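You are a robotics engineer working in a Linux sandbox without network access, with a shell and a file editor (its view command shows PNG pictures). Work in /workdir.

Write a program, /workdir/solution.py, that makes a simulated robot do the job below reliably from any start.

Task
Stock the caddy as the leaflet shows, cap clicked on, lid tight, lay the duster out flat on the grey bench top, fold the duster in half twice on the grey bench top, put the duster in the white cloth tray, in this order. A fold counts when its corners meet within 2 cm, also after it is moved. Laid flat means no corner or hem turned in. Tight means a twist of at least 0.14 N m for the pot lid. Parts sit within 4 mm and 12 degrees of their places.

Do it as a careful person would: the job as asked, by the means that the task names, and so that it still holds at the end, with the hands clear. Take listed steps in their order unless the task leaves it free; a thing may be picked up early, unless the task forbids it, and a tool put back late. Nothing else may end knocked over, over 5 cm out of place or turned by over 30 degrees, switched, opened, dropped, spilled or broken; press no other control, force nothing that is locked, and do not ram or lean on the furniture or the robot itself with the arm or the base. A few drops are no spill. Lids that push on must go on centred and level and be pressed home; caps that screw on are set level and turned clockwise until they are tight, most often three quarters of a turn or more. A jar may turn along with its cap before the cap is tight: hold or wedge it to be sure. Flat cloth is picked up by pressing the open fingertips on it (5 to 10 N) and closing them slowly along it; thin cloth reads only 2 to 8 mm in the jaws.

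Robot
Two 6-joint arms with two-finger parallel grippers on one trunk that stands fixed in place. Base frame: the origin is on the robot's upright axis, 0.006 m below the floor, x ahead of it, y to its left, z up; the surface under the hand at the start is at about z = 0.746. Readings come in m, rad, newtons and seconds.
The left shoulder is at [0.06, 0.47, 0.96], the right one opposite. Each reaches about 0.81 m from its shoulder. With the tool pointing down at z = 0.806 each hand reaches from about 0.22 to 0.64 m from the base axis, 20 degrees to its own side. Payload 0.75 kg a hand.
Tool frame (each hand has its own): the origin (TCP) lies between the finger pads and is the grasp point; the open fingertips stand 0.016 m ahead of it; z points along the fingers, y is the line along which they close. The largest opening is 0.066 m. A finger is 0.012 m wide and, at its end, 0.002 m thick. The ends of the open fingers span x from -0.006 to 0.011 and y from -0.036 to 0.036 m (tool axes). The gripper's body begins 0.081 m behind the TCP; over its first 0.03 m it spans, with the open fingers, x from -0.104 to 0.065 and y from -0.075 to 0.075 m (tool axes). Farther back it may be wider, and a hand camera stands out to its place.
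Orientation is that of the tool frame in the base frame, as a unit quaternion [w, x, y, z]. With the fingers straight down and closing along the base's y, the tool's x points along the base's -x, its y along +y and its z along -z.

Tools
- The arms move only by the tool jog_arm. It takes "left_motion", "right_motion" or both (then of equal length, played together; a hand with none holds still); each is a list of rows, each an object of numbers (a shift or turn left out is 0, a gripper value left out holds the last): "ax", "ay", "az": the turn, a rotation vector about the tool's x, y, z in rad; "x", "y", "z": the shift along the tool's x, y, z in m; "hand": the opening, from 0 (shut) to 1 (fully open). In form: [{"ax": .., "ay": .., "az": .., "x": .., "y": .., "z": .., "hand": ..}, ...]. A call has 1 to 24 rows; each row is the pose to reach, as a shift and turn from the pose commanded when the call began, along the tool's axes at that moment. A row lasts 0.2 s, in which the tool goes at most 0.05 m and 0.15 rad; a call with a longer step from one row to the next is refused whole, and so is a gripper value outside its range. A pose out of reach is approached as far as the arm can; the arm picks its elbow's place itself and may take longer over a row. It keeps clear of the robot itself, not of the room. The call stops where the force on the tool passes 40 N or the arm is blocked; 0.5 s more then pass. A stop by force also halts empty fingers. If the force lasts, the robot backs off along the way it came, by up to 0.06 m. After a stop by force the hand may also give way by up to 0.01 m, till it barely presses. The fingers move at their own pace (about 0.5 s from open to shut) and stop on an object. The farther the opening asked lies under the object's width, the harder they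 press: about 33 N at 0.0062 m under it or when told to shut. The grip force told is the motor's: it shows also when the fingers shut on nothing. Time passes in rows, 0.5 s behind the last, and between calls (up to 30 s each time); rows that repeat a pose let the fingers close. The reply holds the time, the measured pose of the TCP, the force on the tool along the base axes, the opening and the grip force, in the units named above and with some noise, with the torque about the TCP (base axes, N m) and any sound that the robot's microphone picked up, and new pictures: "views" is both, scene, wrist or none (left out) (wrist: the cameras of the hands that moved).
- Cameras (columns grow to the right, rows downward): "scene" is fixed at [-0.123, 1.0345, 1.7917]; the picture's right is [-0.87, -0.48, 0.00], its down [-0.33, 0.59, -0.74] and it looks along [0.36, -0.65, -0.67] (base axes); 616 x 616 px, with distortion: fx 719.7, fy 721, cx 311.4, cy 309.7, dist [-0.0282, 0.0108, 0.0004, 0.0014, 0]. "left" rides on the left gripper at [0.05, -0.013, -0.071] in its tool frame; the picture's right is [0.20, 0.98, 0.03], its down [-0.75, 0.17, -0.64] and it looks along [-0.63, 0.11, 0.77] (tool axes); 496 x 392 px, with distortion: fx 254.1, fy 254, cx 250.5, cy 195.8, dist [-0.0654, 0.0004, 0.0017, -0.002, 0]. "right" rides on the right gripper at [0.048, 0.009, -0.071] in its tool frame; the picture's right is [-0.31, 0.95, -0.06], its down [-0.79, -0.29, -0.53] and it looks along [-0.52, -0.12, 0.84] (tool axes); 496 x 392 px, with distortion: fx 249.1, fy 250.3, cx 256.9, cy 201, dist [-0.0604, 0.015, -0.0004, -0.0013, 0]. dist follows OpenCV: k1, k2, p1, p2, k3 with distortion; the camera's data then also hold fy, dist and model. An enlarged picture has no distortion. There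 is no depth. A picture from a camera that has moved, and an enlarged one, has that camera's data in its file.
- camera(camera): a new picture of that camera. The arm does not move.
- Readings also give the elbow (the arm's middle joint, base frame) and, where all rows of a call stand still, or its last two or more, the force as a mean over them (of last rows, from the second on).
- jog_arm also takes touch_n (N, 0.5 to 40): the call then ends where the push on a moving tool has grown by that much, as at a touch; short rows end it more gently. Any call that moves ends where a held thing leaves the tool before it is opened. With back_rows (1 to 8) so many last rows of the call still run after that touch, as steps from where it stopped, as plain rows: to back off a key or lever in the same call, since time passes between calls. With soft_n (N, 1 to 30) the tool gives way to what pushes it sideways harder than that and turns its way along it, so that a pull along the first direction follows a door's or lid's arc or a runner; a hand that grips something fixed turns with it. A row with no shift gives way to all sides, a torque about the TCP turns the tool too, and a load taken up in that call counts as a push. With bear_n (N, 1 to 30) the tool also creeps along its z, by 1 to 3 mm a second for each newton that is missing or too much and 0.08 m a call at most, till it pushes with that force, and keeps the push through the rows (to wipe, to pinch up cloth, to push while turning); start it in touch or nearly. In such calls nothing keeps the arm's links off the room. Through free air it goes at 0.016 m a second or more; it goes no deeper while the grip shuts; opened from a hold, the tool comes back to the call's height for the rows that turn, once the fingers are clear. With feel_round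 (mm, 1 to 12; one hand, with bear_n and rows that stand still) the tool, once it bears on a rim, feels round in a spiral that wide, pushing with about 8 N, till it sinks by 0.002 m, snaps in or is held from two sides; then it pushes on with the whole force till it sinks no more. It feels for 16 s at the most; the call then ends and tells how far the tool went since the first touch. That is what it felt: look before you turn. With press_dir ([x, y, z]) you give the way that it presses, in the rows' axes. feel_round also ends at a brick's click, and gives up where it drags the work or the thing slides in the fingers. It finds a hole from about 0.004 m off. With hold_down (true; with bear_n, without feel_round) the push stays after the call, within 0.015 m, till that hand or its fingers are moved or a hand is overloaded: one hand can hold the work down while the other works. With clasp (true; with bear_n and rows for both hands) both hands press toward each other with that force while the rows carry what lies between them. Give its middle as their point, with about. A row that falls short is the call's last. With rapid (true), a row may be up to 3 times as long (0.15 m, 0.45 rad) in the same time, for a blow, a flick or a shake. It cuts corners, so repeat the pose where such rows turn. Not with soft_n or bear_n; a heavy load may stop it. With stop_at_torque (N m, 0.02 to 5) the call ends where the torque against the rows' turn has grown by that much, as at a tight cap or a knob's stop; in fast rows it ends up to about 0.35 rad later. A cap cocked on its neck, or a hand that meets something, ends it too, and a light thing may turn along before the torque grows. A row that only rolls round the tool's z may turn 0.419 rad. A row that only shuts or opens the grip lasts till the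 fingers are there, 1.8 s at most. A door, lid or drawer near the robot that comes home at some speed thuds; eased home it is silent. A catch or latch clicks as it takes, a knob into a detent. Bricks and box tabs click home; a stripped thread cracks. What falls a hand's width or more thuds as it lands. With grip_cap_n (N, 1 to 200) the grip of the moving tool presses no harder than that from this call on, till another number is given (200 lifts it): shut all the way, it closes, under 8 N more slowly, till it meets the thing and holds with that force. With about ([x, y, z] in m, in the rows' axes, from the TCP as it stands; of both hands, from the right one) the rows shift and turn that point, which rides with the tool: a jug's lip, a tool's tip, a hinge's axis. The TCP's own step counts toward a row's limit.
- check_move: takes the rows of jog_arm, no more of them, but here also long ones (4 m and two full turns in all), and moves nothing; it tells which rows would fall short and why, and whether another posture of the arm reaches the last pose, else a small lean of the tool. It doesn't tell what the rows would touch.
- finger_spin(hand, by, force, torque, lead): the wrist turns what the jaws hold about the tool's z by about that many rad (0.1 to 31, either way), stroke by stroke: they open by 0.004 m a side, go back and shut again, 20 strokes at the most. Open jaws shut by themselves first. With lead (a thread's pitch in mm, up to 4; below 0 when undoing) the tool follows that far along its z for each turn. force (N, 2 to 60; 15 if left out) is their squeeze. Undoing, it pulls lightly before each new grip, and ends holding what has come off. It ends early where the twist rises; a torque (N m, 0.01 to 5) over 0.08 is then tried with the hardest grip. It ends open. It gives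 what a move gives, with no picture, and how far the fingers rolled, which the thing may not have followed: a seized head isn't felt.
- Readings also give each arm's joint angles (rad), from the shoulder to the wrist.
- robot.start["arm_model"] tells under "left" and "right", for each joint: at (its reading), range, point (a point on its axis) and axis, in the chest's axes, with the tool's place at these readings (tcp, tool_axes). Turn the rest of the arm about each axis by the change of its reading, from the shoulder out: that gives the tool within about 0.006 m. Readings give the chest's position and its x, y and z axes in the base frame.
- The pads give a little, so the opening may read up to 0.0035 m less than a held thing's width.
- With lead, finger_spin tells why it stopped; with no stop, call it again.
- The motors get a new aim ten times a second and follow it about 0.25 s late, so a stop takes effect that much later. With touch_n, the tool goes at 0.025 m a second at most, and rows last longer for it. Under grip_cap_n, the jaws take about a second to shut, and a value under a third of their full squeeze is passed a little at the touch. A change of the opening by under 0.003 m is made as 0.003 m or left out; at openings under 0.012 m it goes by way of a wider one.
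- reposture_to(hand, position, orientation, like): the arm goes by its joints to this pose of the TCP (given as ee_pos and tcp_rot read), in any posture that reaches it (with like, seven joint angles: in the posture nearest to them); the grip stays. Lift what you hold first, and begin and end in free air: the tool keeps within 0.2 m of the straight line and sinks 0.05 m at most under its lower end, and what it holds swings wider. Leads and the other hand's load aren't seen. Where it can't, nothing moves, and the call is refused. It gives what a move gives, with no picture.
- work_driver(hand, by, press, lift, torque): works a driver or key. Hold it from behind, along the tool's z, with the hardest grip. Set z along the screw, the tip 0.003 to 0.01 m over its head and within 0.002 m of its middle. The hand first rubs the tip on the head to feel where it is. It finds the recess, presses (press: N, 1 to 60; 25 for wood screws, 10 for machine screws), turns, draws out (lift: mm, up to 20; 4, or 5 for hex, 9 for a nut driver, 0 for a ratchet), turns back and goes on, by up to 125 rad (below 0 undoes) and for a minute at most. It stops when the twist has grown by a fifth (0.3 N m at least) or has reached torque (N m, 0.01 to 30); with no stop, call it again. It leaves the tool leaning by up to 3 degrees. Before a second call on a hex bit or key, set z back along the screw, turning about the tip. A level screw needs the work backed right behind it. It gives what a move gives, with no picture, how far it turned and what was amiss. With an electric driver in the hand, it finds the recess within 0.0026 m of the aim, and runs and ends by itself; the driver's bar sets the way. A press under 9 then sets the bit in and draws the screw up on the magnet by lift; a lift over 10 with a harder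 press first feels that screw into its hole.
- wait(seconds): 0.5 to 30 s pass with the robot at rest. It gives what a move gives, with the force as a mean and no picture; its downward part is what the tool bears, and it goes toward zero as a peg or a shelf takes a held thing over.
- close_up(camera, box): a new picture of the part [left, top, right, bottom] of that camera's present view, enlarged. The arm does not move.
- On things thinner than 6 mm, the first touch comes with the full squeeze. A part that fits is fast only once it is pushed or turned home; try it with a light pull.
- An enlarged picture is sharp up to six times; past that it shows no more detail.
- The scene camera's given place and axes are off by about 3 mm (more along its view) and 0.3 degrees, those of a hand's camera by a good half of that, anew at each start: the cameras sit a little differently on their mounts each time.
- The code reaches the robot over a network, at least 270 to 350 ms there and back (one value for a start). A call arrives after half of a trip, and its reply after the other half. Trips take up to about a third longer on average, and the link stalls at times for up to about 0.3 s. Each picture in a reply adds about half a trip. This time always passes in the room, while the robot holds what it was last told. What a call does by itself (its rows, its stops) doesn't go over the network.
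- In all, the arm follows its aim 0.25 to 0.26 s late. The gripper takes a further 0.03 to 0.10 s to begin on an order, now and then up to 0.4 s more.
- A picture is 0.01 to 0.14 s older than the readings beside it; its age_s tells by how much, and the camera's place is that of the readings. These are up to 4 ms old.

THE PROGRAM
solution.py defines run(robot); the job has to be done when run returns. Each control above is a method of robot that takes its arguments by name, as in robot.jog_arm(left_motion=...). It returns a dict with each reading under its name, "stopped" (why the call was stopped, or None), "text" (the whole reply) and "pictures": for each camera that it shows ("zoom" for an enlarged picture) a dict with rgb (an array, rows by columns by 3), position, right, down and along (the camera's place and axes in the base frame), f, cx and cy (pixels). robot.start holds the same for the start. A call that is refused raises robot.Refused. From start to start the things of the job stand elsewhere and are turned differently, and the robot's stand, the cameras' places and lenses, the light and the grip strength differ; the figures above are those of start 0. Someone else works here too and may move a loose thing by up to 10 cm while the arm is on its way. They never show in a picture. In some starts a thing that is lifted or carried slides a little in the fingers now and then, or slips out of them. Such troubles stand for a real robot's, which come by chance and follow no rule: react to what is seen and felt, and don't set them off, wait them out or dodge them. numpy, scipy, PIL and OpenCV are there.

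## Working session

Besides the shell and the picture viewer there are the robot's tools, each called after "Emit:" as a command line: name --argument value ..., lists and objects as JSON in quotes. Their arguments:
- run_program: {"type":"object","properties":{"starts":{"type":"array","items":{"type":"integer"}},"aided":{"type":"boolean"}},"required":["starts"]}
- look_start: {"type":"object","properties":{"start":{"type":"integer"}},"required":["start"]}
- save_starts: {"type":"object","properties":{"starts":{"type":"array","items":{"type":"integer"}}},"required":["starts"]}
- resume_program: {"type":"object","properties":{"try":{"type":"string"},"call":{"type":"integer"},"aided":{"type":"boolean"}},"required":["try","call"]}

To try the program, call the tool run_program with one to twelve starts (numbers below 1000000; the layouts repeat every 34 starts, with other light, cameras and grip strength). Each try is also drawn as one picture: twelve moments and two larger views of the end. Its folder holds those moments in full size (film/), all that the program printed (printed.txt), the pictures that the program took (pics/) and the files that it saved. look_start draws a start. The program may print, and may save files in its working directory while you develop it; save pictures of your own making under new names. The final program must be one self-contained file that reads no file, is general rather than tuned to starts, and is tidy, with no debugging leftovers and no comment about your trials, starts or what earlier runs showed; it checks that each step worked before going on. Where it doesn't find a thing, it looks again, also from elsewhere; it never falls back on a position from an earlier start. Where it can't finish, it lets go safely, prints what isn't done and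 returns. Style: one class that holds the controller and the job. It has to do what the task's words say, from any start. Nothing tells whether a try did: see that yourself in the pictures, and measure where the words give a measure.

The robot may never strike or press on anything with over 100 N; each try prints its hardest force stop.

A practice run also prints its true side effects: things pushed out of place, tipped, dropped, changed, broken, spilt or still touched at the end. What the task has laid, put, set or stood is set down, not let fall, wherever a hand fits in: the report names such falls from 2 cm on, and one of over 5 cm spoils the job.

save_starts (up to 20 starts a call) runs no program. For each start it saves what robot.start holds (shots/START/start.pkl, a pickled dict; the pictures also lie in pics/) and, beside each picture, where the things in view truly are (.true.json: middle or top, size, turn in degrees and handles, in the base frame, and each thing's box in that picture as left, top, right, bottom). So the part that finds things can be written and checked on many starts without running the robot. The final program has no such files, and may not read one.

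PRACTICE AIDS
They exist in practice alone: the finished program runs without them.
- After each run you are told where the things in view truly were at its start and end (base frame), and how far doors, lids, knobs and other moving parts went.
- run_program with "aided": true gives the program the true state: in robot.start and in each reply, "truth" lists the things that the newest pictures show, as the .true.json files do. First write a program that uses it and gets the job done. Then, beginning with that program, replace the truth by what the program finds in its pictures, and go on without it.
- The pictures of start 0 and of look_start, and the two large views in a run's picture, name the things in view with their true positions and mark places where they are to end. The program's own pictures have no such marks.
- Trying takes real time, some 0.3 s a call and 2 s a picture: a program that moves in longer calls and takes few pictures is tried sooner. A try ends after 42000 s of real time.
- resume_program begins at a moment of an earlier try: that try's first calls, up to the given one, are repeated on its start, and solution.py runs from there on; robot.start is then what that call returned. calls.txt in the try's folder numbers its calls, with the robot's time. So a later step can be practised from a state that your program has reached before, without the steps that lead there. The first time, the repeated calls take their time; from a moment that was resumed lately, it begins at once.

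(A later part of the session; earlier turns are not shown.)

Emit:
run_program --starts '[200,201,202,203,204,205,206,207,208,209,210,211]'

```text
start 200: the program ran to its end; ended at 1248 s after 634 calls; force stops 0; side effects: none; picture: runs/142_start200/film.png
truly, at the start (base frame, m): care caddy middle [0.5, 0.23, 0.76], turned 65.0 degrees; spray can middle [0.324, 0.216, 0.796], turned 177.0 degrees; grease pot middle [0.561, 0.033, 0.771], turned -165.0 degrees; oil bottle middle [0.366, 0.145, 0.795], turned -167.0 degrees; wire brush middle [0.401, -0.389, 0.764], turned 95.0 degrees; brass rod middle [0.357, -0.375, 0.761], turned -80.0 degrees; polishing stone middle [0.317, -0.36, 0.758], turned -80.0 degrees; can cap middle [0.354, -0.037, 0.759], turned -140.0 degrees; pot lid middle [0.446, 0.024, 0.752], turned -92.0 degrees; duster middle [0.574, -0.165, 0.763], its own corners [[0.479, -0.131, 0.746], [0.511, -0.239, 0.759], [0.65, -0.152, 0.746], [0.627, -0.035, 0.746]], 32% lying open; white cloth tray top [0.674, -0.395, 0.749], turned -110.0 degrees; tool rest middle [0.367, -0.418, 0.751], turned -80.0 degrees; cloth tray middle [0.674, -0.395, 0.758], turned -110.0 degrees
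truly, at the end (base frame, m): care caddy middle [0.481, 0.235, 0.76], turned 78.0 degrees; spray can middle [0.451, 0.175, 0.803], turned -172.0 degrees; grease pot middle [0.475, 0.296, 0.778], turned 41.0 degrees; oil bottle middle [0.462, 0.234, 0.802], turned 149.0 degrees; wire brush middle [0.5, 0.165, 0.808], turned -11.0 degrees; brass rod middle [0.511, 0.222, 0.807], turned -41.0 degrees; polishing stone middle [0.524, 0.286, 0.802], turned 78.0 degrees; can cap middle [0.451, 0.175, 0.846], turned -110.0 degrees; pot lid middle [0.475, 0.296, 0.802], turned 26.0 degrees; duster middle [0.669, -0.404, 0.754], its own corners [[0.622, -0.302, 0.751], [0.628, -0.309, 0.751], [0.627, -0.31, 0.75], [0.622, -0.31, 0.756]], 27% lying open; grey bench top top [0.613, -0.118, 0.745], turned -93.0 degrees; white cloth tray top [0.674, -0.395, 0.749], turned -110.0 degrees; leaflet middle [0.832, 0.159, 0.878], turned -85.0 degrees

start 201: the program ran to its end; ended at 1737 s after 865 calls; force stops 0; side effects: none; picture: runs/142_start201/film.png
truly, at the start (base frame, m): care caddy middle [0.618, 0.186, 0.754], turned -55.0 degrees; spray can middle [0.617, 0.462, 0.789], turned -55.0 degrees; grease pot middle [0.425, 0.191, 0.765], turned 18.0 degrees; oil bottle middle [0.396, 0.321, 0.789], turned 83.0 degrees; wire brush middle [0.422, -0.24, 0.757], turned 108.0 degrees; brass rod middle [0.366, -0.245, 0.757], turned -68.0 degrees; polishing stone middle [0.313, -0.239, 0.755], turned -72.0 degrees; can cap middle [0.47, 0.106, 0.752], turned 114.0 degrees; pot lid middle [0.355, 0.198, 0.745], turned 79.0 degrees; duster middle [0.524, -0.08, 0.756], its own corners [[0.447, -0.025, 0.739], [0.443, -0.142, 0.739], [0.6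, -0.078, 0.739], [0.559, 0.03, 0.739]], 30% lying open; grey bench top top [0.625, -0.055, 0.739], turned -95.0 degrees; white cloth tray top [0.647, -0.334, 0.743], turned -108.0 degrees; tool rest middle [0.376, -0.262, 0.745], turned -72.0 degrees
truly, at the end (base frame, m): care caddy middle [0.562, 0.328, 0.754], turned -49.0 degrees; spray can middle [0.532, 0.388, 0.796], turned -119.0 degrees; grease pot middle [0.613, 0.294, 0.772], turned 39.0 degrees; oil bottle middle [0.573, 0.343, 0.796], turned -123.0 degrees; wire brush middle [0.498, 0.356, 0.801], turned 132.0 degrees; brass rod middle [0.534, 0.31, 0.801], turned -34.0 degrees; polishing stone middle [0.573, 0.263, 0.796], turned 41.0 degrees; can cap middle [0.532, 0.388, 0.84], turned 92.0 degrees; pot lid middle [0.613, 0.294, 0.795], turned 23.0 degrees; duster middle [0.639, -0.338, 0.747], its own corners [[0.605, -0.232, 0.75], [0.604, -0.242, 0.747], [0.6, -0.24, 0.745], [0.598, -0.244, 0.753]], 26% lying open; grey bench top top [0.625, -0.055, 0.739], turned -95.0 degrees; white cloth tray top [0.647, -0.334, 0.743], turned -108.0 degrees; cloth tray middle [0.647, -0.334, 0.751], turned -108.0 degrees; tool rest middle [0.371, -0.262, 0.745], turned -72.0 degrees

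start 202: the program ran to its end; ended at 1553 s after 796 calls; force stops 0; side effects: none; picture: runs/142_start202/film.png
truly, at the start (base frame, m): care caddy middle [0.564, 0.157, 0.758], turned -100.0 degrees; spray can middle [0.378, -0.09, 0.794], turned -135.0 degrees; grease pot middle [0.428, 0.02, 0.769], turned -89.0 degrees; oil bottle middle [0.458, 0.362, 0.793], turned -167.0 degrees; wire brush middle [0.394, -0.372, 0.762], turned 80.0 degrees; brass rod middle [0.351, -0.396, 0.758], turned 87.0 degrees; polishing stone middle [0.306, -0.393, 0.757], turned 87.0 degrees; can cap middle [0.29, 0.068, 0.756], turned 97.0 degrees; pot lid middle [0.585, 0.389, 0.749], turned 87.0 degrees; duster middle [0.531, -0.197, 0.76], its own corners [[0.493, -0.127, 0.744], [0.422, -0.215, 0.744], [0.615, -0.23, 0.744], [0.652, -0.13, 0.758]], 30% lying open; grey bench top top [0.596, -0.145, 0.743], turned -90.0 degrees; tool rest middle [0.363, -0.343, 0.749], turned -93.0 degrees
truly, at the end (base frame, m): care caddy middle [0.538, 0.15, 0.758], turned -88.0 degrees; spray can middle [0.553, 0.216, 0.801], turned -129.0 degrees; grease pot middle [0.558, 0.092, 0.776], turned -95.0 degrees; oil bottle middle [0.557, 0.155, 0.8], turned 64.0 degrees; wire brush middle [0.505, 0.213, 0.806], turned 80.0 degrees; brass rod middle [0.506, 0.155, 0.805], turned -51.0 degrees; polishing stone middle [0.509, 0.089, 0.8], turned 2.0 degrees; can cap middle [0.553, 0.216, 0.844], turned 105.0 degrees; pot lid middle [0.558, 0.092, 0.8], turned -71.0 degrees; duster middle [0.614, -0.482, 0.751], its own corners [[0.592, -0.379, 0.756], [0.592, -0.379, 0.749], [0.591, -0.379, 0.748], [0.581, -0.386, 0.756]], 27% lying open; grey bench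 top top [0.596, -0.145, 0.743], turned -90.0 degrees; white cloth tray top [0.618, -0.476, 0.747], turned -112.0 degrees; cloth tray middle [0.618, -0.476, 0.755], turned -112.0 degrees; tool rest middle [0.364, -0.343, 0.749], turned -93.0 degrees

start 203: the program ran to its end; ended at 2271 s after 1100 calls; force stops 0; side effects: none; picture: runs/142_start203/film.png
truly, at the start (base frame, m): care caddy middle [0.427, -0.04, 0.764], turned -99.0 degrees; spray can middle [0.558, -0.057, 0.8], turned -17.0 degrees; grease pot middle [0.295, -0.044, 0.775], turned 94.0 degrees; oil bottle middle [0.5, 0.133, 0.799], turned 1.0 degrees; wire brush middle [0.306, -0.659, 0.768], turned -90.0 degrees; brass rod middle [0.262, -0.669, 0.767], turned -92.0 degrees; polishing stone middle [0.217, -0.675, 0.767], turned -94.0 degrees; can cap middle [0.338, -0.217, 0.763], turned -137.0 degrees; pot lid middle [0.41, -0.2, 0.756], turned -177.0 degrees; duster middle [0.457, -0.394, 0.767], its own corners [[0.408, -0.315, 0.75], [0.354, -0.417, 0.753], [0.512, -0.412, 0.75], [0.531, -0.275, 0.75]], 32% lying open; grey bench top top [0.528, -0.363, 0.749], turned -95.0 degrees; white cloth tray top [0.573, -0.664, 0.753], turned -110.0 degrees; tool rest middle [0.251, -0.686, 0.755], turned -87.0 degrees; leaflet middle [0.766, -0.13, 0.882], turned -97.0 degrees
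truly, at the end (base frame, m): care caddy middle [0.48, -0.342, 0.764], turned -111.0 degrees; spray can middle [0.552, -0.374, 0.767], turned -19.0 degrees; grease pot middle [0.476, -0.404, 0.782], turned -56.0 degrees; oil bottle middle [0.499, -0.343, 0.806], turned 88.0 degrees; wire brush middle [0.475, -0.27, 0.812], turned -133.0 degrees; brass rod middle [0.46, -0.32, 0.811], turned -111.0 degrees; polishing stone middle [0.43, -0.387, 0.806], turned 160.0 degrees; can cap middle [0.566, -0.333, 0.767], turned 161.0 degrees; pot lid middle [0.476, -0.404, 0.806], turned -29.0 degrees; duster middle [0.569, -0.674, 0.758], its own corners [[0.533, -0.571, 0.758], [0.542, -0.57, 0.761], [0.526, -0.578, 0.763], [0.532, -0.575, 0.754]], 27% lying open; white cloth tray top [0.573, -0.664, 0.753], turned -110.0 degrees; cloth tray middle [0.573, -0.664, 0.762], turned -110.0 degrees; tool rest middle [0.279, -0.68, 0.755], turned -85.0 degrees
Stopped: the jaws missed the can. Not done: put the caddy back.

start 204: the program ran to its end; ended at 1258 s after 663 calls; force stops 0; side effects: none; picture: runs/142_start204/film.png
truly, at the start (base frame, m): care caddy middle [0.351, 0.375, 0.754], turned -105.0 degrees; spray can middle [0.549, 0.209, 0.79], turned -88.0 degrees; grease pot middle [0.393, 0.125, 0.765], turned 38.0 degrees; oil bottle middle [0.457, 0.318, 0.789], turned -142.0 degrees; wire brush middle [0.394, -0.323, 0.758], turned 88.0 degrees; brass rod middle [0.359, -0.315, 0.757], turned -41.0 degrees; polishing stone middle [0.303, -0.321, 0.745], turned 27.0 degrees; can cap middle [0.494, 0.362, 0.753], turned -177.0 degrees; pot lid middle [0.371, -0.084, 0.746], turned 75.0 degrees; duster middle [0.515, -0.046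, 0.756], its own corners [[0.411, 0.017, 0.74], [0.444, -0.11, 0.756], [0.574, -0.047, 0.74], [0.541, 0.076, 0.74]], 30% lying open; grey bench top top [0.578, -0.008, 0.739], turned -87.0 degrees; white cloth tray top [0.664, -0.303, 0.743], turned -114.0 degrees; tool rest middle [0.417, -0.324, 0.745], turned -91.0 degrees
truly, at the end (base frame, m): care caddy middle [0.369, 0.357, 0.754], turned -127.0 degrees; spray can middle [0.423, 0.397, 0.797], turned -86.0 degrees; grease pot middle [0.347, 0.3, 0.772], turned -159.0 degrees; oil bottle middle [0.387, 0.351, 0.796], turned 121.0 degrees; wire brush middle [0.383, 0.427, 0.802], turned 16.0 degrees; brass rod middle [0.348, 0.38, 0.801], turned 5.0 degrees; polishing stone middle [0.309, 0.33, 0.796], turned 53.0 degrees; can cap middle [0.423, 0.397, 0.84], turned 170.0 degrees; pot lid middle [0.347, 0.3, 0.796], turned -108.0 degrees; duster middle [0.66, -0.31, 0.747], its own corners [[0.624, -0.207, 0.744], [0.632, -0.216, 0.75], [0.642, -0.202, 0.749], [0.624, -0.209, 0.746]], 27% lying open; grey bench top top [0.578, -0.008, 0.739], turned -87.0 degrees; white cloth tray top [0.664, -0.303, 0.743], turned -114.0 degrees; tool rest middle [0.425, -0.324, 0.745], turned -94.0 degrees; cloth tray middle [0.664, -0.303, 0.752], turned -114.0 degrees

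start 205: the program ran to its end; ended at 1370 s after 688 calls; force stops 0; side effects: none; picture: runs/142_start205/film.png
truly, at the start (base frame, m): care caddy middle [0.512, 0.262, 0.749], turned -91.0 degrees; spray can middle [0.389, 0.443, 0.785], turned -151.0 degrees; grease pot middle [0.376, 0.179, 0.76], turned 153.0 degrees; oil bottle middle [0.534, 0.446, 0.785], turned 115.0 degrees; wire brush middle [0.391, -0.237, 0.753], turned -106.0 degrees; brass rod middle [0.348, -0.22, 0.752], turned 78.0 degrees; polishing stone middle [0.302, -0.239, 0.749], turned 76.0 degrees; can cap middle [0.351, 0.036, 0.748], turned 99.0 degrees; pot lid middle [0.379, -0.071, 0.741], turned 28.0 degrees; duster middle [0.553, -0.023, 0.752], its own corners [[0.468, 0.041, 0.735], [0.476, -0.074, 0.753], [0.621, -0.033, 0.735], [0.596, 0.089, 0.735]], 29% lying open; white cloth tray top [0.531, -0.371, 0.738], turned -106.0 degrees; tool rest middle [0.348, -0.195, 0.74], turned -104.0 degrees; cloth tray middle [0.531, -0.371, 0.747], turned -106.0 degrees
truly, at the end (base frame, m): care caddy middle [0.596, 0.41, 0.749], turned -93.0 degrees; spray can middle [0.617, 0.473, 0.792], turned -173.0 degrees; grease pot middle [0.612, 0.351, 0.767], turned -9.0 degrees; oil bottle middle [0.615, 0.413, 0.792], turned 37.0 degrees; wire brush middle [0.567, 0.474, 0.797], turned -12.0 degrees; brass rod middle [0.564, 0.416, 0.796], turned 5.0 degrees; polishing stone middle [0.563, 0.352, 0.791], turned 177.0 degrees; can cap middle [0.617, 0.473, 0.836], turned 129.0 degrees; pot lid middle [0.612, 0.351, 0.791], turned 119.0 degrees; duster middle [0.527, -0.374, 0.743], its own corners [[0.494, -0.268, 0.741], [0.488, -0.276, 0.741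], [0.487, -0.277, 0.739], [0.49, -0.28, 0.748]], 26% lying open; grey bench top top [0.593, -0.043, 0.734], turned -88.0 degrees; white cloth tray top [0.531, -0.371, 0.738], turned -106.0 degrees; cloth tray middle [0.531, -0.371, 0.747], turned -106.0 degrees; tool rest middle [0.357, -0.193, 0.74], turned -104.0 degrees

start 206: the program ran to its end; ended at 1372 s after 681 calls; force stops 0; side effects: none; picture: runs/142_start206/film.png
truly, at the start (base frame, m): care caddy middle [0.59, 0.174, 0.764], turned 73.0 degrees; spray can middle [0.33, 0.293, 0.799], turned -31.0 degrees; grease pot middle [0.616, 0.309, 0.775], turned -95.0 degrees; oil bottle middle [0.542, 0.356, 0.799], turned -130.0 degrees; wire brush middle [0.389, -0.36, 0.763], turned -113.0 degrees; brass rod middle [0.363, -0.372, 0.767], turned -119.0 degrees; polishing stone middle [0.324, -0.38, 0.763], turned 64.0 degrees; can cap middle [0.385, 0.119, 0.762], turned -27.0 degrees; pot lid middle [0.354, -0.015, 0.755], turned -66.0 degrees; duster middle [0.511, -0.075, 0.768], its own corners [[0.427, -0.013, 0.75], [0.422, -0.124, 0.751], [0.592, -0.083, 0.75], [0.574, 0.04, 0.755]], 27% lying open; grey bench top top [0.607, -0.074, 0.749], turned -91.0 degrees; white cloth tray top [0.604, -0.318, 0.753], turned -108.0 degrees; tool rest middle [0.351, -0.337, 0.755], turned -116.0 degrees; cloth tray middle [0.604, -0.318, 0.761], turned -108.0 degrees
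truly, at the end (base frame, m): care caddy middle [0.577, 0.178, 0.764], turned 84.0 degrees; spray can middle [0.554, 0.115, 0.806], turned -34.0 degrees; grease pot middle [0.565, 0.239, 0.782], turned 146.0 degrees; oil bottle middle [0.558, 0.174, 0.806], turned -180.0 degrees; wire brush middle [0.602, 0.112, 0.812], turned -49.0 degrees; brass rod middle [0.608, 0.17, 0.811], turned 12.0 degrees; polishing stone middle [0.614, 0.233, 0.806], turned -6.0 degrees; can cap middle [0.554, 0.115, 0.85], turned -17.0 degrees; pot lid middle [0.565, 0.239, 0.806], turned 82.0 degrees; duster middle [0.594, -0.326, 0.757], its own corners [[0.554, -0.225, 0.756], [0.569, -0.228, 0.755], [0.561, -0.226, 0.754], [0.553, -0.226, 0.761]], 26% lying open; grey bench top top [0.607, -0.074, 0.749], turned -91.0 degrees; white cloth tray top [0.604, -0.318, 0.753], turned -108.0 degrees; cloth tray middle [0.604, -0.318, 0.761], turned -108.0 degrees; tool rest middle [0.35, -0.337, 0.755], turned -117.0 degrees

start 207: the program ran to its end; ended at 1295 s after 687 calls; force stops 0; side effects: none; picture: runs/142_start207/film.png
truly, at the start (base frame, m): care caddy middle [0.56, 0.248, 0.764], turned -86.0 degrees; spray can middle [0.459, 0.28, 0.799], turned -164.0 degrees; grease pot middle [0.317, 0.143, 0.775], turned 140.0 degrees; oil bottle middle [0.421, 0.415, 0.799], turned -47.0 degrees; wire brush middle [0.373, -0.386, 0.768], turned 16.0 degrees; brass rod middle [0.33, -0.399, 0.767], turned 158.0 degrees; polishing stone middle [0.287, -0.408, 0.761], turned -22.0 degrees; can cap middle [0.299, 0.298, 0.762], turned -24.0 degrees; pot lid middle [0.598, 0.078, 0.755], turned -112.0 degrees; duster middle [0.517, -0.079, 0.767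], its own corners [[0.454, -0.006, 0.75], [0.416, -0.115, 0.75], [0.597, -0.099, 0.75], [0.584, 0.037, 0.75]], 30% lying open; grey bench top top [0.573, -0.074, 0.749], turned -91.0 degrees; white cloth tray top [0.659, -0.365, 0.753], turned -108.0 degrees; tool rest middle [0.355, -0.406, 0.755], turned -22.0 degrees
truly, at the end (base frame, m): care caddy middle [0.583, 0.246, 0.764], turned -99.0 degrees; spray can middle [0.612, 0.306, 0.806], turned -173.0 degrees; grease pot middle [0.59, 0.184, 0.782], turned -60.0 degrees; oil bottle middle [0.602, 0.248, 0.806], turned -125.0 degrees; wire brush middle [0.563, 0.313, 0.812], turned 115.0 degrees; brass rod middle [0.554, 0.255, 0.811], turned -2.0 degrees; polishing stone middle [0.543, 0.194, 0.806], turned 79.0 degrees; can cap middle [0.612, 0.306, 0.85], turned -22.0 degrees; pot lid middle [0.59, 0.184, 0.806], turned 22.0 degrees; duster middle [0.653, -0.367, 0.757], its own corners [[0.61, -0.266, 0.757], [0.611, -0.271, 0.755], [0.61, -0.271, 0.754], [0.603, -0.278, 0.762]], 26% lying open; grey bench top top [0.573, -0.074, 0.749], turned -91.0 degrees; white cloth tray top [0.659, -0.365, 0.753], turned -108.0 degrees; tool rest middle [0.364, -0.403, 0.755], turned -21.0 degrees; cloth tray middle [0.659, -0.365, 0.761], turned -108.0 degrees

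start 208: the program ran to its end; ended at 1304 s after 689 calls; force stops 0; side effects: none; picture: runs/142_start208/film.png
truly, at the start (base frame, m): care caddy middle [0.372, 0.294, 0.748], turned -98.0 degrees; spray can middle [0.411, 0.106, 0.784], turned 100.0 degrees; grease pot middle [0.379, 0.443, 0.759], turned -93.0 degrees; oil bottle middle [0.489, 0.101, 0.783], turned 35.0 degrees; wire brush middle [0.353, -0.382, 0.746], turned -107.0 degrees; brass rod middle [0.312, -0.367, 0.749], turned -141.0 degrees; polishing stone middle [0.267, -0.348, 0.745], turned -141.0 degrees; can cap middle [0.279, 0.08, 0.747], turned 38.0 degrees; pot lid middle [0.35, 0.057, 0.739], turned 143.0 degrees; duster middle [0.453, -0.068, 0.749], its own corners [[0.353, -0.036, 0.734], [0.373, -0.139, 0.749], [0.551, -0.048, 0.734], [0.468, 0.068, 0.734]], 36% lying open; grey bench top top [0.535, -0.058, 0.733], turned -87.0 degrees; tool rest middle [0.305, -0.422, 0.739], turned -141.0 degrees; cloth tray middle [0.563, -0.407, 0.746], turned -97.0 degrees; leaflet middle [0.692, 0.297, 0.866], turned -93.0 degrees
truly, at the end (base frame, m): care caddy middle [0.4, 0.29, 0.748], turned -109.0 degrees; spray can middle [0.438, 0.345, 0.791], turned 116.0 degrees; grease pot middle [0.397, 0.229, 0.766], turned 39.0 degrees; oil bottle middle [0.418, 0.29, 0.79], turned -22.0 degrees; wire brush middle [0.391, 0.361, 0.796], turned 106.0 degrees; brass rod middle [0.372, 0.305, 0.795], turned -70.0 degrees; polishing stone middle [0.35, 0.245, 0.79], turned 71.0 degrees; can cap middle [0.438, 0.345, 0.834], turned 76.0 degrees; pot lid middle [0.397, 0.229, 0.79], turned -136.0 degrees; duster middle [0.556, -0.416, 0.741], its own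 corners [[0.502, -0.322, 0.741], [0.505, -0.322, 0.738], [0.502, -0.324, 0.738], [0.497, -0.332, 0.745]], 26% lying open; grey bench top top [0.535, -0.058, 0.733], turned -87.0 degrees; white cloth tray top [0.563, -0.407, 0.737], turned -97.0 degrees; cloth tray middle [0.563, -0.407, 0.746], turned -97.0 degrees; tool rest middle [0.304, -0.422, 0.739], turned -141.0 degrees

start 209: the program ran to its end; ended at 2196 s after 1094 calls; force stops 0; side effects: none; picture: runs/142_start209/film.png
truly, at the start (base frame, m): care caddy middle [0.59, 0.26, 0.757], turned -99.0 degrees; spray can middle [0.504, 0.235, 0.792], turned -144.0 degrees; grease pot middle [0.334, 0.009, 0.768], turned 47.0 degrees; oil bottle middle [0.426, 0.236, 0.792], turned -5.0 degrees; wire brush middle [0.337, -0.472, 0.758], turned 47.0 degrees; brass rod middle [0.3, -0.447, 0.757], turned 47.0 degrees; polishing stone middle [0.266, -0.418, 0.756], turned 47.0 degrees; can cap middle [0.42, 0.083, 0.755], turned 64.0 degrees; pot lid middle [0.515, 0.058, 0.748], turned -77.0 degrees; duster middle [0.461, -0.173, 0.759], its own corners [[0.348, -0.135, 0.743], [0.388, -0.242, 0.745], [0.538, -0.148, 0.743], [0.459, -0.051, 0.743]], 32% lying open; grey bench top top [0.573, -0.142, 0.742], turned -96.0 degrees; white cloth tray top [0.609, -0.366, 0.746], turned -101.0 degrees; tool rest middle [0.334, -0.408, 0.748], turned -133.0 degrees; cloth tray middle [0.609, -0.366, 0.754], turned -101.0 degrees
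truly, at the end (base frame, m): care caddy middle [0.606, 0.291, 0.757], turned -101.0 degrees; spray can middle [0.637, 0.351, 0.799], turned -138.0 degrees; grease pot middle [0.613, 0.229, 0.775], turned -25.0 degrees; oil bottle middle [0.626, 0.292, 0.799], turned 73.0 degrees; wire brush middle [0.587, 0.36, 0.805], turned 26.0 degrees; brass rod middle [0.575, 0.301, 0.804], turned -61.0 degrees; polishing stone middle [0.563, 0.239, 0.799], turned -11.0 degrees; can cap middle [0.637, 0.351, 0.843], turned 88.0 degrees; pot lid middle [0.613, 0.229, 0.799], turned 106.0 degrees; duster middle [0.413, -0.008, 0.744], its own corners [[0.272, 0.169, 0.744], [0.283, -0.183, 0.747], [0.552, -0.183, 0.743], [0.502, 0.123, 0.743]], 98% lying open; grey bench top top [0.573, -0.142, 0.742], turned -96.0 degrees; white cloth tray top [0.609, -0.366, 0.746], turned -101.0 degrees; cloth tray middle [0.609, -0.366, 0.754], turned -101.0 degrees; tool rest middle [0.334, -0.407, 0.748], turned -133.0 degrees
Stopped: the duster does not lie flat. Not done: lay out and fold the duster; put the duster in the tray; put the caddy back.

start 210: the program ran to its end; ended at 1542 s after 816 calls; force stops 0; side effects: none; picture: runs/142_start210/film.png
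truly, at the start (base frame, m): care caddy middle [0.533, 0.333, 0.758], turned -65.0 degrees; spray can middle [0.43, 0.216, 0.793], turned -158.0 degrees; grease pot middle [0.333, 0.169, 0.769], turned -125.0 degrees; oil bottle middle [0.65, -0.024, 0.793], turned 52.0 degrees; wire brush middle [0.41, -0.355, 0.762], turned 63.0 degrees; brass rod middle [0.367, -0.371, 0.76], turned 86.0 degrees; polishing stone middle [0.324, -0.382, 0.749], turned -134.0 degrees; can cap middle [0.313, 0.02, 0.756], turned 52.0 degrees; pot lid middle [0.531, 0.073, 0.749], turned -174.0 degrees; duster middle [0.533, -0.136, 0.762], its own corners [[0.479, -0.066, 0.744], [0.455, -0.179, 0.757], [0.59, -0.144, 0.744], [0.596, -0.026, 0.763]], 24% lying open; grey bench top top [0.605, -0.113, 0.743], turned -89.0 degrees; white cloth tray top [0.617, -0.453, 0.747], turned -113.0 degrees; tool rest middle [0.413, -0.337, 0.749], turned -94.0 degrees
truly, at the end (base frame, m): care caddy middle [0.521, 0.317, 0.758], turned -45.0 degrees; spray can middle [0.489, 0.375, 0.8], turned -161.0 degrees; grease pot middle [0.575, 0.287, 0.776], turned 142.0 degrees; oil bottle middle [0.53, 0.333, 0.8], turned 145.0 degrees; wire brush middle [0.453, 0.341, 0.806], turned 169.0 degrees; brass rod middle [0.496, 0.299, 0.805], turned 99.0 degrees; polishing stone middle [0.539, 0.254, 0.8], turned 46.0 degrees; can cap middle [0.489, 0.375, 0.844], turned 75.0 degrees; pot lid middle [0.575, 0.287, 0.8], turned -27.0 degrees; duster middle [0.607, -0.461, 0.751], its own corners [[0.588, -0.355, 0.753], [0.584, -0.358, 0.751], [0.581, -0.359, 0.75], [0.589, -0.364, 0.762]], 26% lying open; grey bench top top [0.605, -0.113, 0.743], turned -89.0 degrees; white cloth tray top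 [0.617, -0.453, 0.747], turned -113.0 degrees

start 211: the program ran to its end; ended at 1243 s after 648 calls; force stops 0; side effects: none; picture: runs/142_start211/film.png
truly, at the start (base frame, m): care caddy middle [0.524, 0.152, 0.747], turned -134.0 degrees; spray can middle [0.293, 0.064, 0.782], turned -52.0 degrees; grease pot middle [0.481, 0.358, 0.758], turned 159.0 degrees; oil bottle middle [0.299, -0.055, 0.782], turned -91.0 degrees; wire brush middle [0.409, -0.434, 0.751], turned 73.0 degrees; brass rod middle [0.354, -0.463, 0.75], turned 40.0 degrees; polishing stone middle [0.309, -0.467, 0.738], turned 35.0 degrees; can cap middle [0.35, 0.148, 0.745], turned 16.0 degrees; pot lid middle [0.397, -0.056, 0.738], turned -134.0 degrees; duster middle [0.565, -0.128, 0.748], its own corners [[0.438, -0.088, 0.733], [0.487, -0.194, 0.733], [0.644, -0.129, 0.733], [0.592, 0.0, 0.733]], 31% lying open; grey bench top top [0.61, -0.132, 0.732], turned -90.0 degrees; white cloth tray top [0.637, -0.463, 0.736], turned -91.0 degrees; tool rest middle [0.403, -0.42, 0.738], turned -69.0 degrees; cloth tray middle [0.637, -0.463, 0.744], turned -91.0 degrees
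truly, at the end (base frame, m): care caddy middle [0.625, 0.295, 0.747], turned -120.0 degrees; spray can middle [0.671, 0.342, 0.789], turned -29.0 degrees; grease pot middle [0.611, 0.236, 0.765], turned 46.0 degrees; oil bottle middle [0.643, 0.289, 0.789], turned 11.0 degrees; wire brush middle [0.629, 0.366, 0.795], turned -9.0 degrees; brass rod middle [0.599, 0.314, 0.794], turned -48.0 degrees; polishing stone middle [0.568, 0.26, 0.789], turned 60.0 degrees; can cap middle [0.671, 0.342, 0.833], turned 26.0 degrees; pot lid middle [0.611, 0.236, 0.789], turned 57.0 degrees; duster middle [0.631, -0.462, 0.74], its own corners [[0.568, -0.368, 0.74], [0.572, -0.374, 0.738], [0.569, -0.377, 0.737], [0.573, -0.381, 0.746]], 26% lying open; grey bench top top [0.61, -0.132, 0.732], turned -90.0 degrees; white cloth tray top [0.637, -0.463, 0.736], turned -91.0 degrees; cloth tray middle [0.637, -0.463, 0.744], turned -91.0 degrees; tool rest middle [0.404, -0.419, 0.738], turned -69.0 degrees
```

```bash
cd /workdir && cp solution.py final_142.py && ls runs/142_start203 runs/142_start203/film && ls runs/142_start203/pics/*.png | tail -22 && tail -40 runs/142_start203/calls.txt | cut -c1-200
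```

```text
runs/142_start203:
calls.txt
film
film.png
pics
printed.txt
solution.py

runs/142_start203/film:
00_0s.png
01_62s.png
02_107s.png
03_221s.png
04_427s.png
05_603s.png
06_829s.png
07_1010s.png
08_1388s.png
09_1902s.png
10_2109s.png
11_2271s.png
runs/142_start203/pics/885_right.png
runs/142_start203/pics/887_left.png
runs/142_start203/pics/888_right.png
runs/142_start203/pics/924_left.png
runs/142_start203/pics/925_right.png
runs/142_start203/pics/927_left.png
runs/142_start203/pics/933_left.png
runs/142_start203/pics/934_right.png
runs/142_start203/pics/937_left.png
runs/142_start203/pics/938_right.png
runs/142_start203/pics/959_left.png
runs/142_start203/pics/960_right.png
runs/142_start203/pics/962_left.png
runs/142_start203/pics/963_right.png
runs/142_start203/pics/969_left.png
runs/142_start203/pics/970_right.png
runs/142_start203/pics/972_left.png
runs/142_start203/pics/973_right.png
runs/142_start203/pics/982_left.png
runs/142_start203/pics/987_left.png
runs/142_start203/pics/989_left.png
runs/142_start203/pics/998_right.png
1061 2194.0 s jog_arm
1062 2196.0 s jog_arm
1063 2199.1 s jog_arm
1064 2199.4 s camera
1065 2201.9 s jog_arm
1066 2203.5 s jog_arm
1067 2205.3 s jog_arm
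1068 2207.4 s jog_arm
1069 2212.4 s jog_arm
1070 2212.7 s camera
1071 2217.9 s jog_arm
1072 2218.2 s close_up
1073 2218.7 s close_up
1074 2221.6 s jog_arm
1075 2223.0 s jog_arm
1076 2224.8 s jog_arm
1077 2226.7 s wait
1078 2230.5 s jog_arm
1079 2234.4 s jog_arm
1080 2238.2 s jog_arm
1081 2239.4 s jog_arm
1082 2242.3 s jog_arm
1083 2243.5 s jog_arm
1084 2245.9 s jog_arm
1085 2246.3 s camera
1086 2247.1 s close_up
1087 2247.7 s close_up
1088 2248.2 s close_up
1089 2248.8 s close_up
1090 2249.4 s close_up
1091 2254.8 s jog_arm
1092 2255.1 s close_up
1093 2257.9 s jog_arm
1094 2259.4 s jog_arm
1095 2261.2 s jog_arm
1096 2263.0 s wait
1097 2264.1 s jog_arm
1098 2265.3 s jog_arm
1099 2267.8 s jog_arm
1100 2271.0 s jog_arm
```

View /workdir/runs/142_start203/film.png

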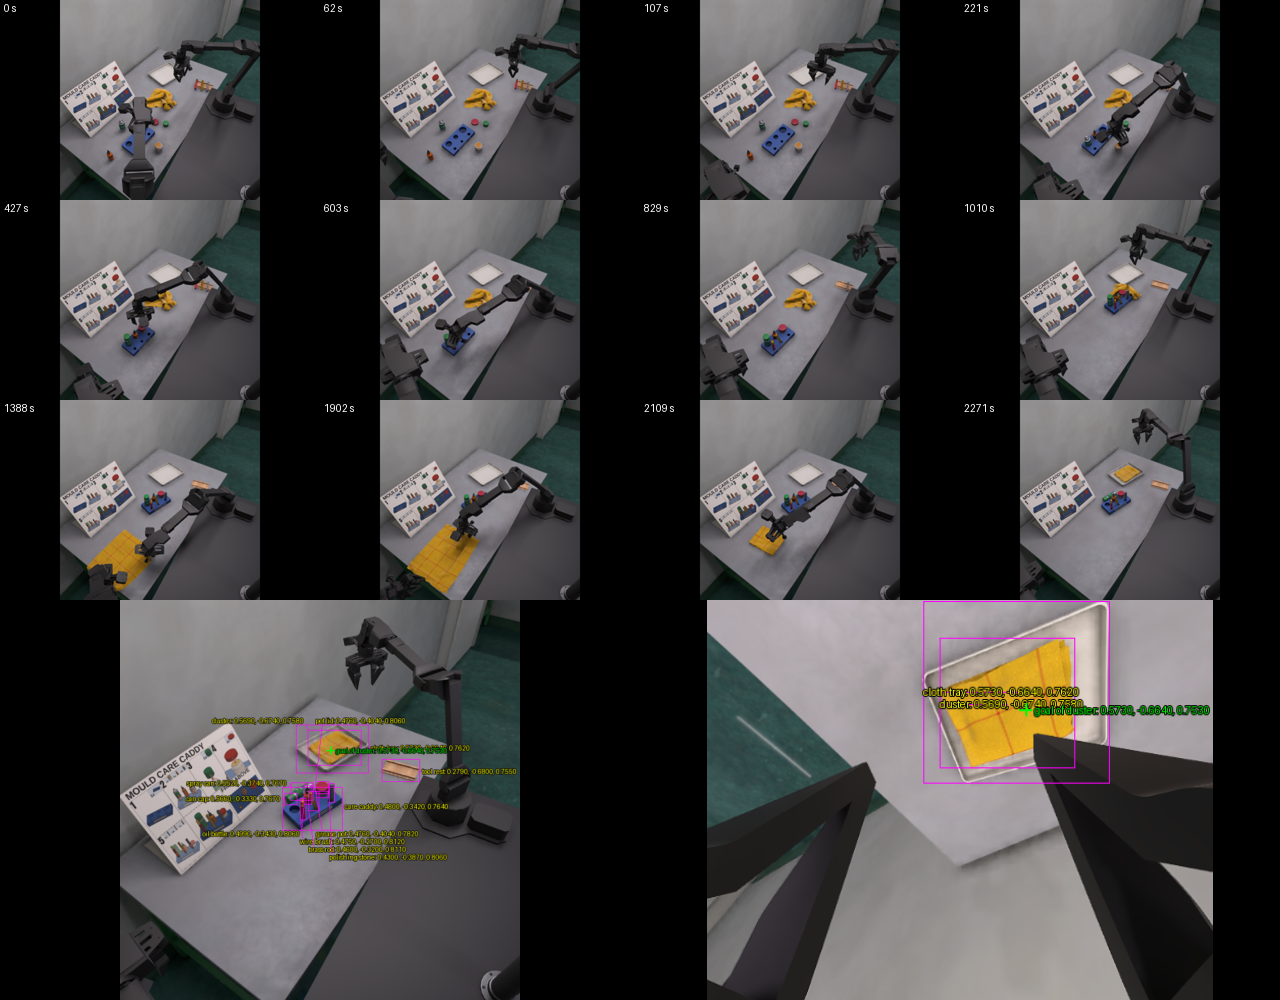

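```bash
cd /workdir && export PYTHONPATH=$PYTHONPATH:. && ls runs/142_start203/pics/1[01]??_*.png | tr '\n' ' ' ; sed -n 1015,1061p runs/142_start203/calls.txt | awk '{printf "%s:%s:%s ", $1,$2,substr($4,1,3)}'; python tmp/show.py 5 380 $(ls runs/142_start203/pics/1[01]??_*.png | tail -22 | head -15)
```

```text
runs/142_start203/pics/1003_right.png runs/142_start203/pics/1005_right.png runs/142_start203/pics/1012_zoom.png runs/142_start203/pics/1013_left.png runs/142_start203/pics/1014_right.png runs/142_start203/pics/1020_left.png runs/142_start203/pics/1021_right.png runs/142_start203/pics/1023_left.png runs/142_start203/pics/1024_right.png runs/142_start203/pics/1030_left.png runs/142_start203/pics/1031_right.png runs/142_start203/pics/1034_left.png runs/142_start203/pics/1035_right.png runs/142_start203/pics/1043_left.png runs/142_start203/pics/1048_left.png runs/142_start203/pics/1050_left.png runs/142_start203/pics/1059_right.png runs/142_start203/pics/1064_right.png runs/142_start203/pics/1066_right.png runs/142_start203/pics/1073_zoom.png runs/142_start203/pics/1074_left.png runs/142_start203/pics/1075_right.png runs/142_start203/pics/1081_left.png runs/142_start203/pics/1082_right.png runs/142_start203/pics/1084_right.png runs/142_start203/pics/1086_left.png runs/142_start203/pics/1087_right.png runs/142_start203/pics/1090_right.png runs/142_start203/pics/1097_left.png runs/142_start203/pics/1098_right.png runs/142_start203/pics/1100_left.png runs/142_start203/pics/1106_left.png runs/142_start203/pics/1112_right.png runs/142_start203/pics/1123_right.png runs/142_start203/pics/1125_right.png runs/142_start203/pics/1131_right.png runs/142_start203/pics/1137_right.png runs/142_start203/pics/1139_zoom.png runs/142_start203/pics/1140_zoom.png runs/142_start203/pics/1153_scene.png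 runs/142_start203/pics/1154_zoom.png runs/142_start203/pics/1155_zoom.png runs/142_start203/pics/1156_zoom.png runs/142_start203/pics/1157_zoom.png runs/142_start203/pics/1158_zoom.png runs/142_start203/pics/1160_zoom.png 1015:2094.4:cam 1016:2094.9:cam 1017:2099.2:jog 1018:2099.5:cam 1019:2104.2:jog 1020:2104.6:cam 1021:2105.1:cam 1022:2109.5:jog 1023:2109.8:cam 1024:2112.2:jog 1025:2113.8:jog 1026:2117.5:jog 1027:2120.7:jog 1028:2122.7:jog 1029:2126.8:jog 1030:2127.1:cam 1031:2127.6:cam 1032:2131.7:jog 1033:2132.0:cam 1034:2134.4:jog 1035:2136.0:jog 1036:2137.9:jog 1037:2139.9:jog 1038:2142.0:jog 1039:2142.3:cam 1040:2144.7:jog 1041:2146.3:jog 1042:2148.1:jog 1043:2150.2:jog 1044:2154.5:jog 1045:2154.8:cam 1046:2157.2:jog 1047:2158.9:jog 1048:2162.0:jog 1049:2163.2:jog 1050:2168.0:jog 1051:2172.7:jog 1052:2177.3:jog 1053:2178.9:jog 1054:2181.0:jog 1055:2183.2:jog 1056:2183.6:cam 1057:2187.9:jog 1058:2188.2:cam 1059:2190.6:jog 1060:2192.2:jog 1061:2194.0:jog 
```

View /workdir/tmp/o.png

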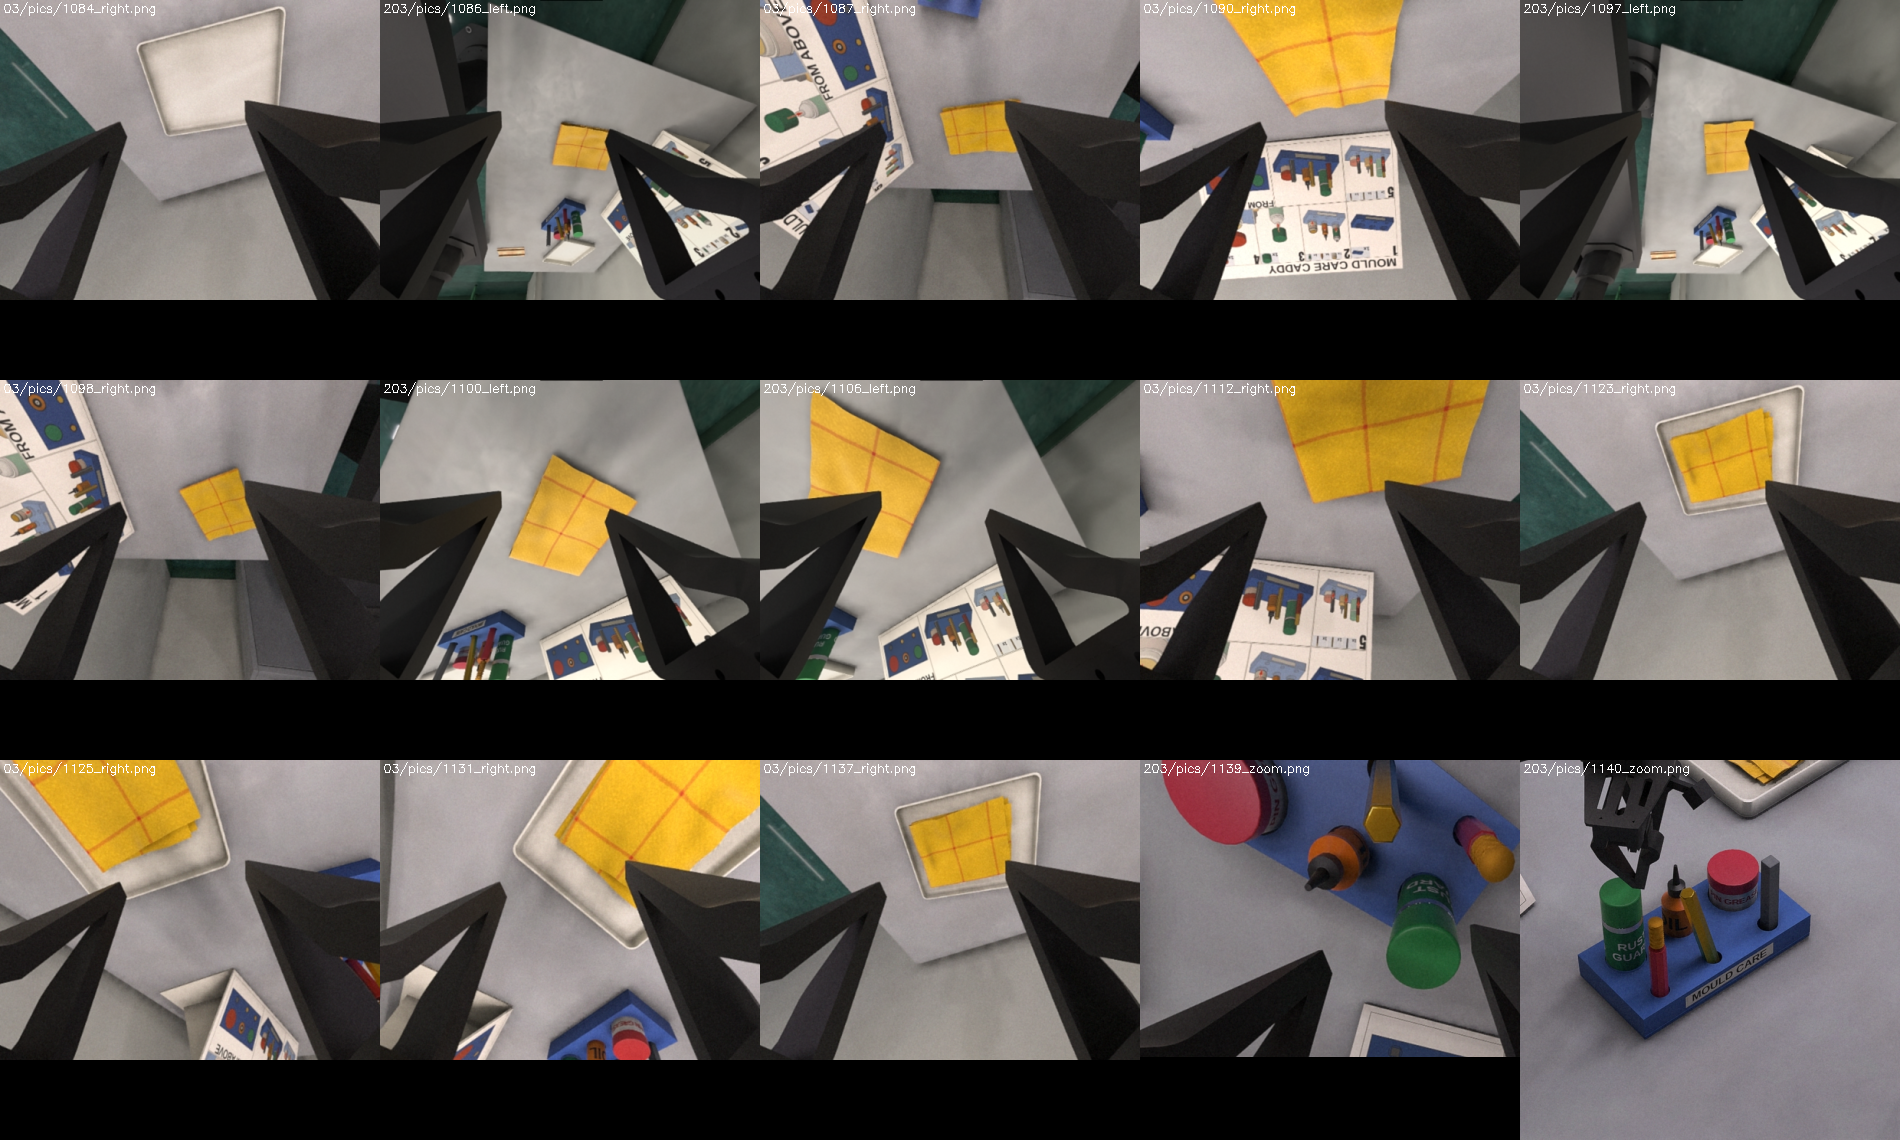

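```bash
cd /workdir && export PYTHONPATH=$PYTHONPATH:. && python dev/show.py track_caddy refind_caddy close_on approach slide | cut -c1-220; python tmp/show.py 4 470 runs/142_start203/film/10_2109s.png runs/142_start203/pics/1140_zoom.png runs/142_start203/pics/1153_scene.png runs/142_start203/pics/1158_zoom.png
```

```text
    def track_caddy(self, view):
        """Correct the caddy's place by a hand's close view, or failing that by the scene camera."""
        for view in itertools.chain([view], map(self.look, ["scene"], [self.caddy_corners(margin=0.04)])):
            for reach, angle in [(0.005, 0.0), (0.014, 0.0), (0.014, -0.15), (0.014, -0.3)]:
                guess = hinge(about_z(angle), self.seat("pot")[:3, 3]) @ self.place["caddy"]
                frame, shares, _ = fit_pose([view], caddy_outline, guess, np.array([0, 0, 5, 1, 1, 0]) * reach,
                                            np.geomspace(reach, 0.001, 6))
                self.note('track', shares, self.caddy_fits(view, frame, shares[0], 8 * reach), (frame - self.place["caddy"])[:3, 3] * 1000, self.miss("caddy", frame))  #D
                if self.caddy_fits(view, frame, shares[0], 8 * reach):
                    return self.move_caddy(frame)
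            self.draw(view, caddy_outline, frame, 'track')  #D
        self.lost["caddy"] = self.place["caddy"][:3, 3]
        raise RuntimeError("the caddy is not where it was")
    def refind_caddy(self):
        """Look for the caddy again; gives how far it has moved."""
        before = self.caddy_corners()
        for margin in (0.08, 0.02, 0.16):
            self.park(np.vstack([before, self.caddy_corners(margin=margin)]))
            found = self.search_caddy() or self.spot_caddy()
            if found:
                self.move_caddy(found[0])
                view = self.look("scene", self.caddy_corners(margin=0.015))
                self.move_caddy(fit_pose([view], caddy_outline, self.place["caddy"], [0, 0, 0.05, 0.01, 0.01, 0],
                                         (0.008, 0.004, 0.002, 0.001))[0])
                return length(self.caddy_corners() - before).max()
        raise RuntimeError("the caddy was not found")
    def close_on(self, hand, name, frame):
        """Shut the jaws on a thing that has this pose, which they centre between them."""
        self.play({hand: [self.aim[hand]] * 3}, {hand: np.array([2 * RADIUS[name] + 0.002, 2 * RADIUS[name] - 0.003, 0.0])})
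        self.note('closed', hand, name, self.width(hand))  #D
        if not self.holds(hand, name):
            raise RuntimeError(f"the jaws missed the {name}")
        grip = inverse(self.tool(hand)) @ frame
        pinched = carry(grip, carry(inverse(grip), PADS) * UP)
        self.held[hand] = (name, shifted(hinge(swing(grip[:3, 2], grip[:3, 2] * [1, 0, 1]), pinched) @ grip,
                                         -pinched * EY))
    def approach(self, hand, goal, gaps, way=-UP):
        """Near a pose by stages, so that the arm learns its lag without turning back."""
        for gap in gaps:
            self.slide(hand, shifted(goal, -gap * way), 0.012)
            miss = goal[:3, 3] - gap * way - self.tool(hand)[:3, 3]
            if length(miss) > 0.018 or (miss @ way > 0.005 and -self.force(hand) @ way > 8):
                raise RuntimeError("something is in the hand's way")
    def slide(self, hand, goal, step=0.02, width=None, touching=False):
        self.follow({hand: self.straight_path(hand, self.tool(hand), goal, step)}, {hand: width}, touching)
```

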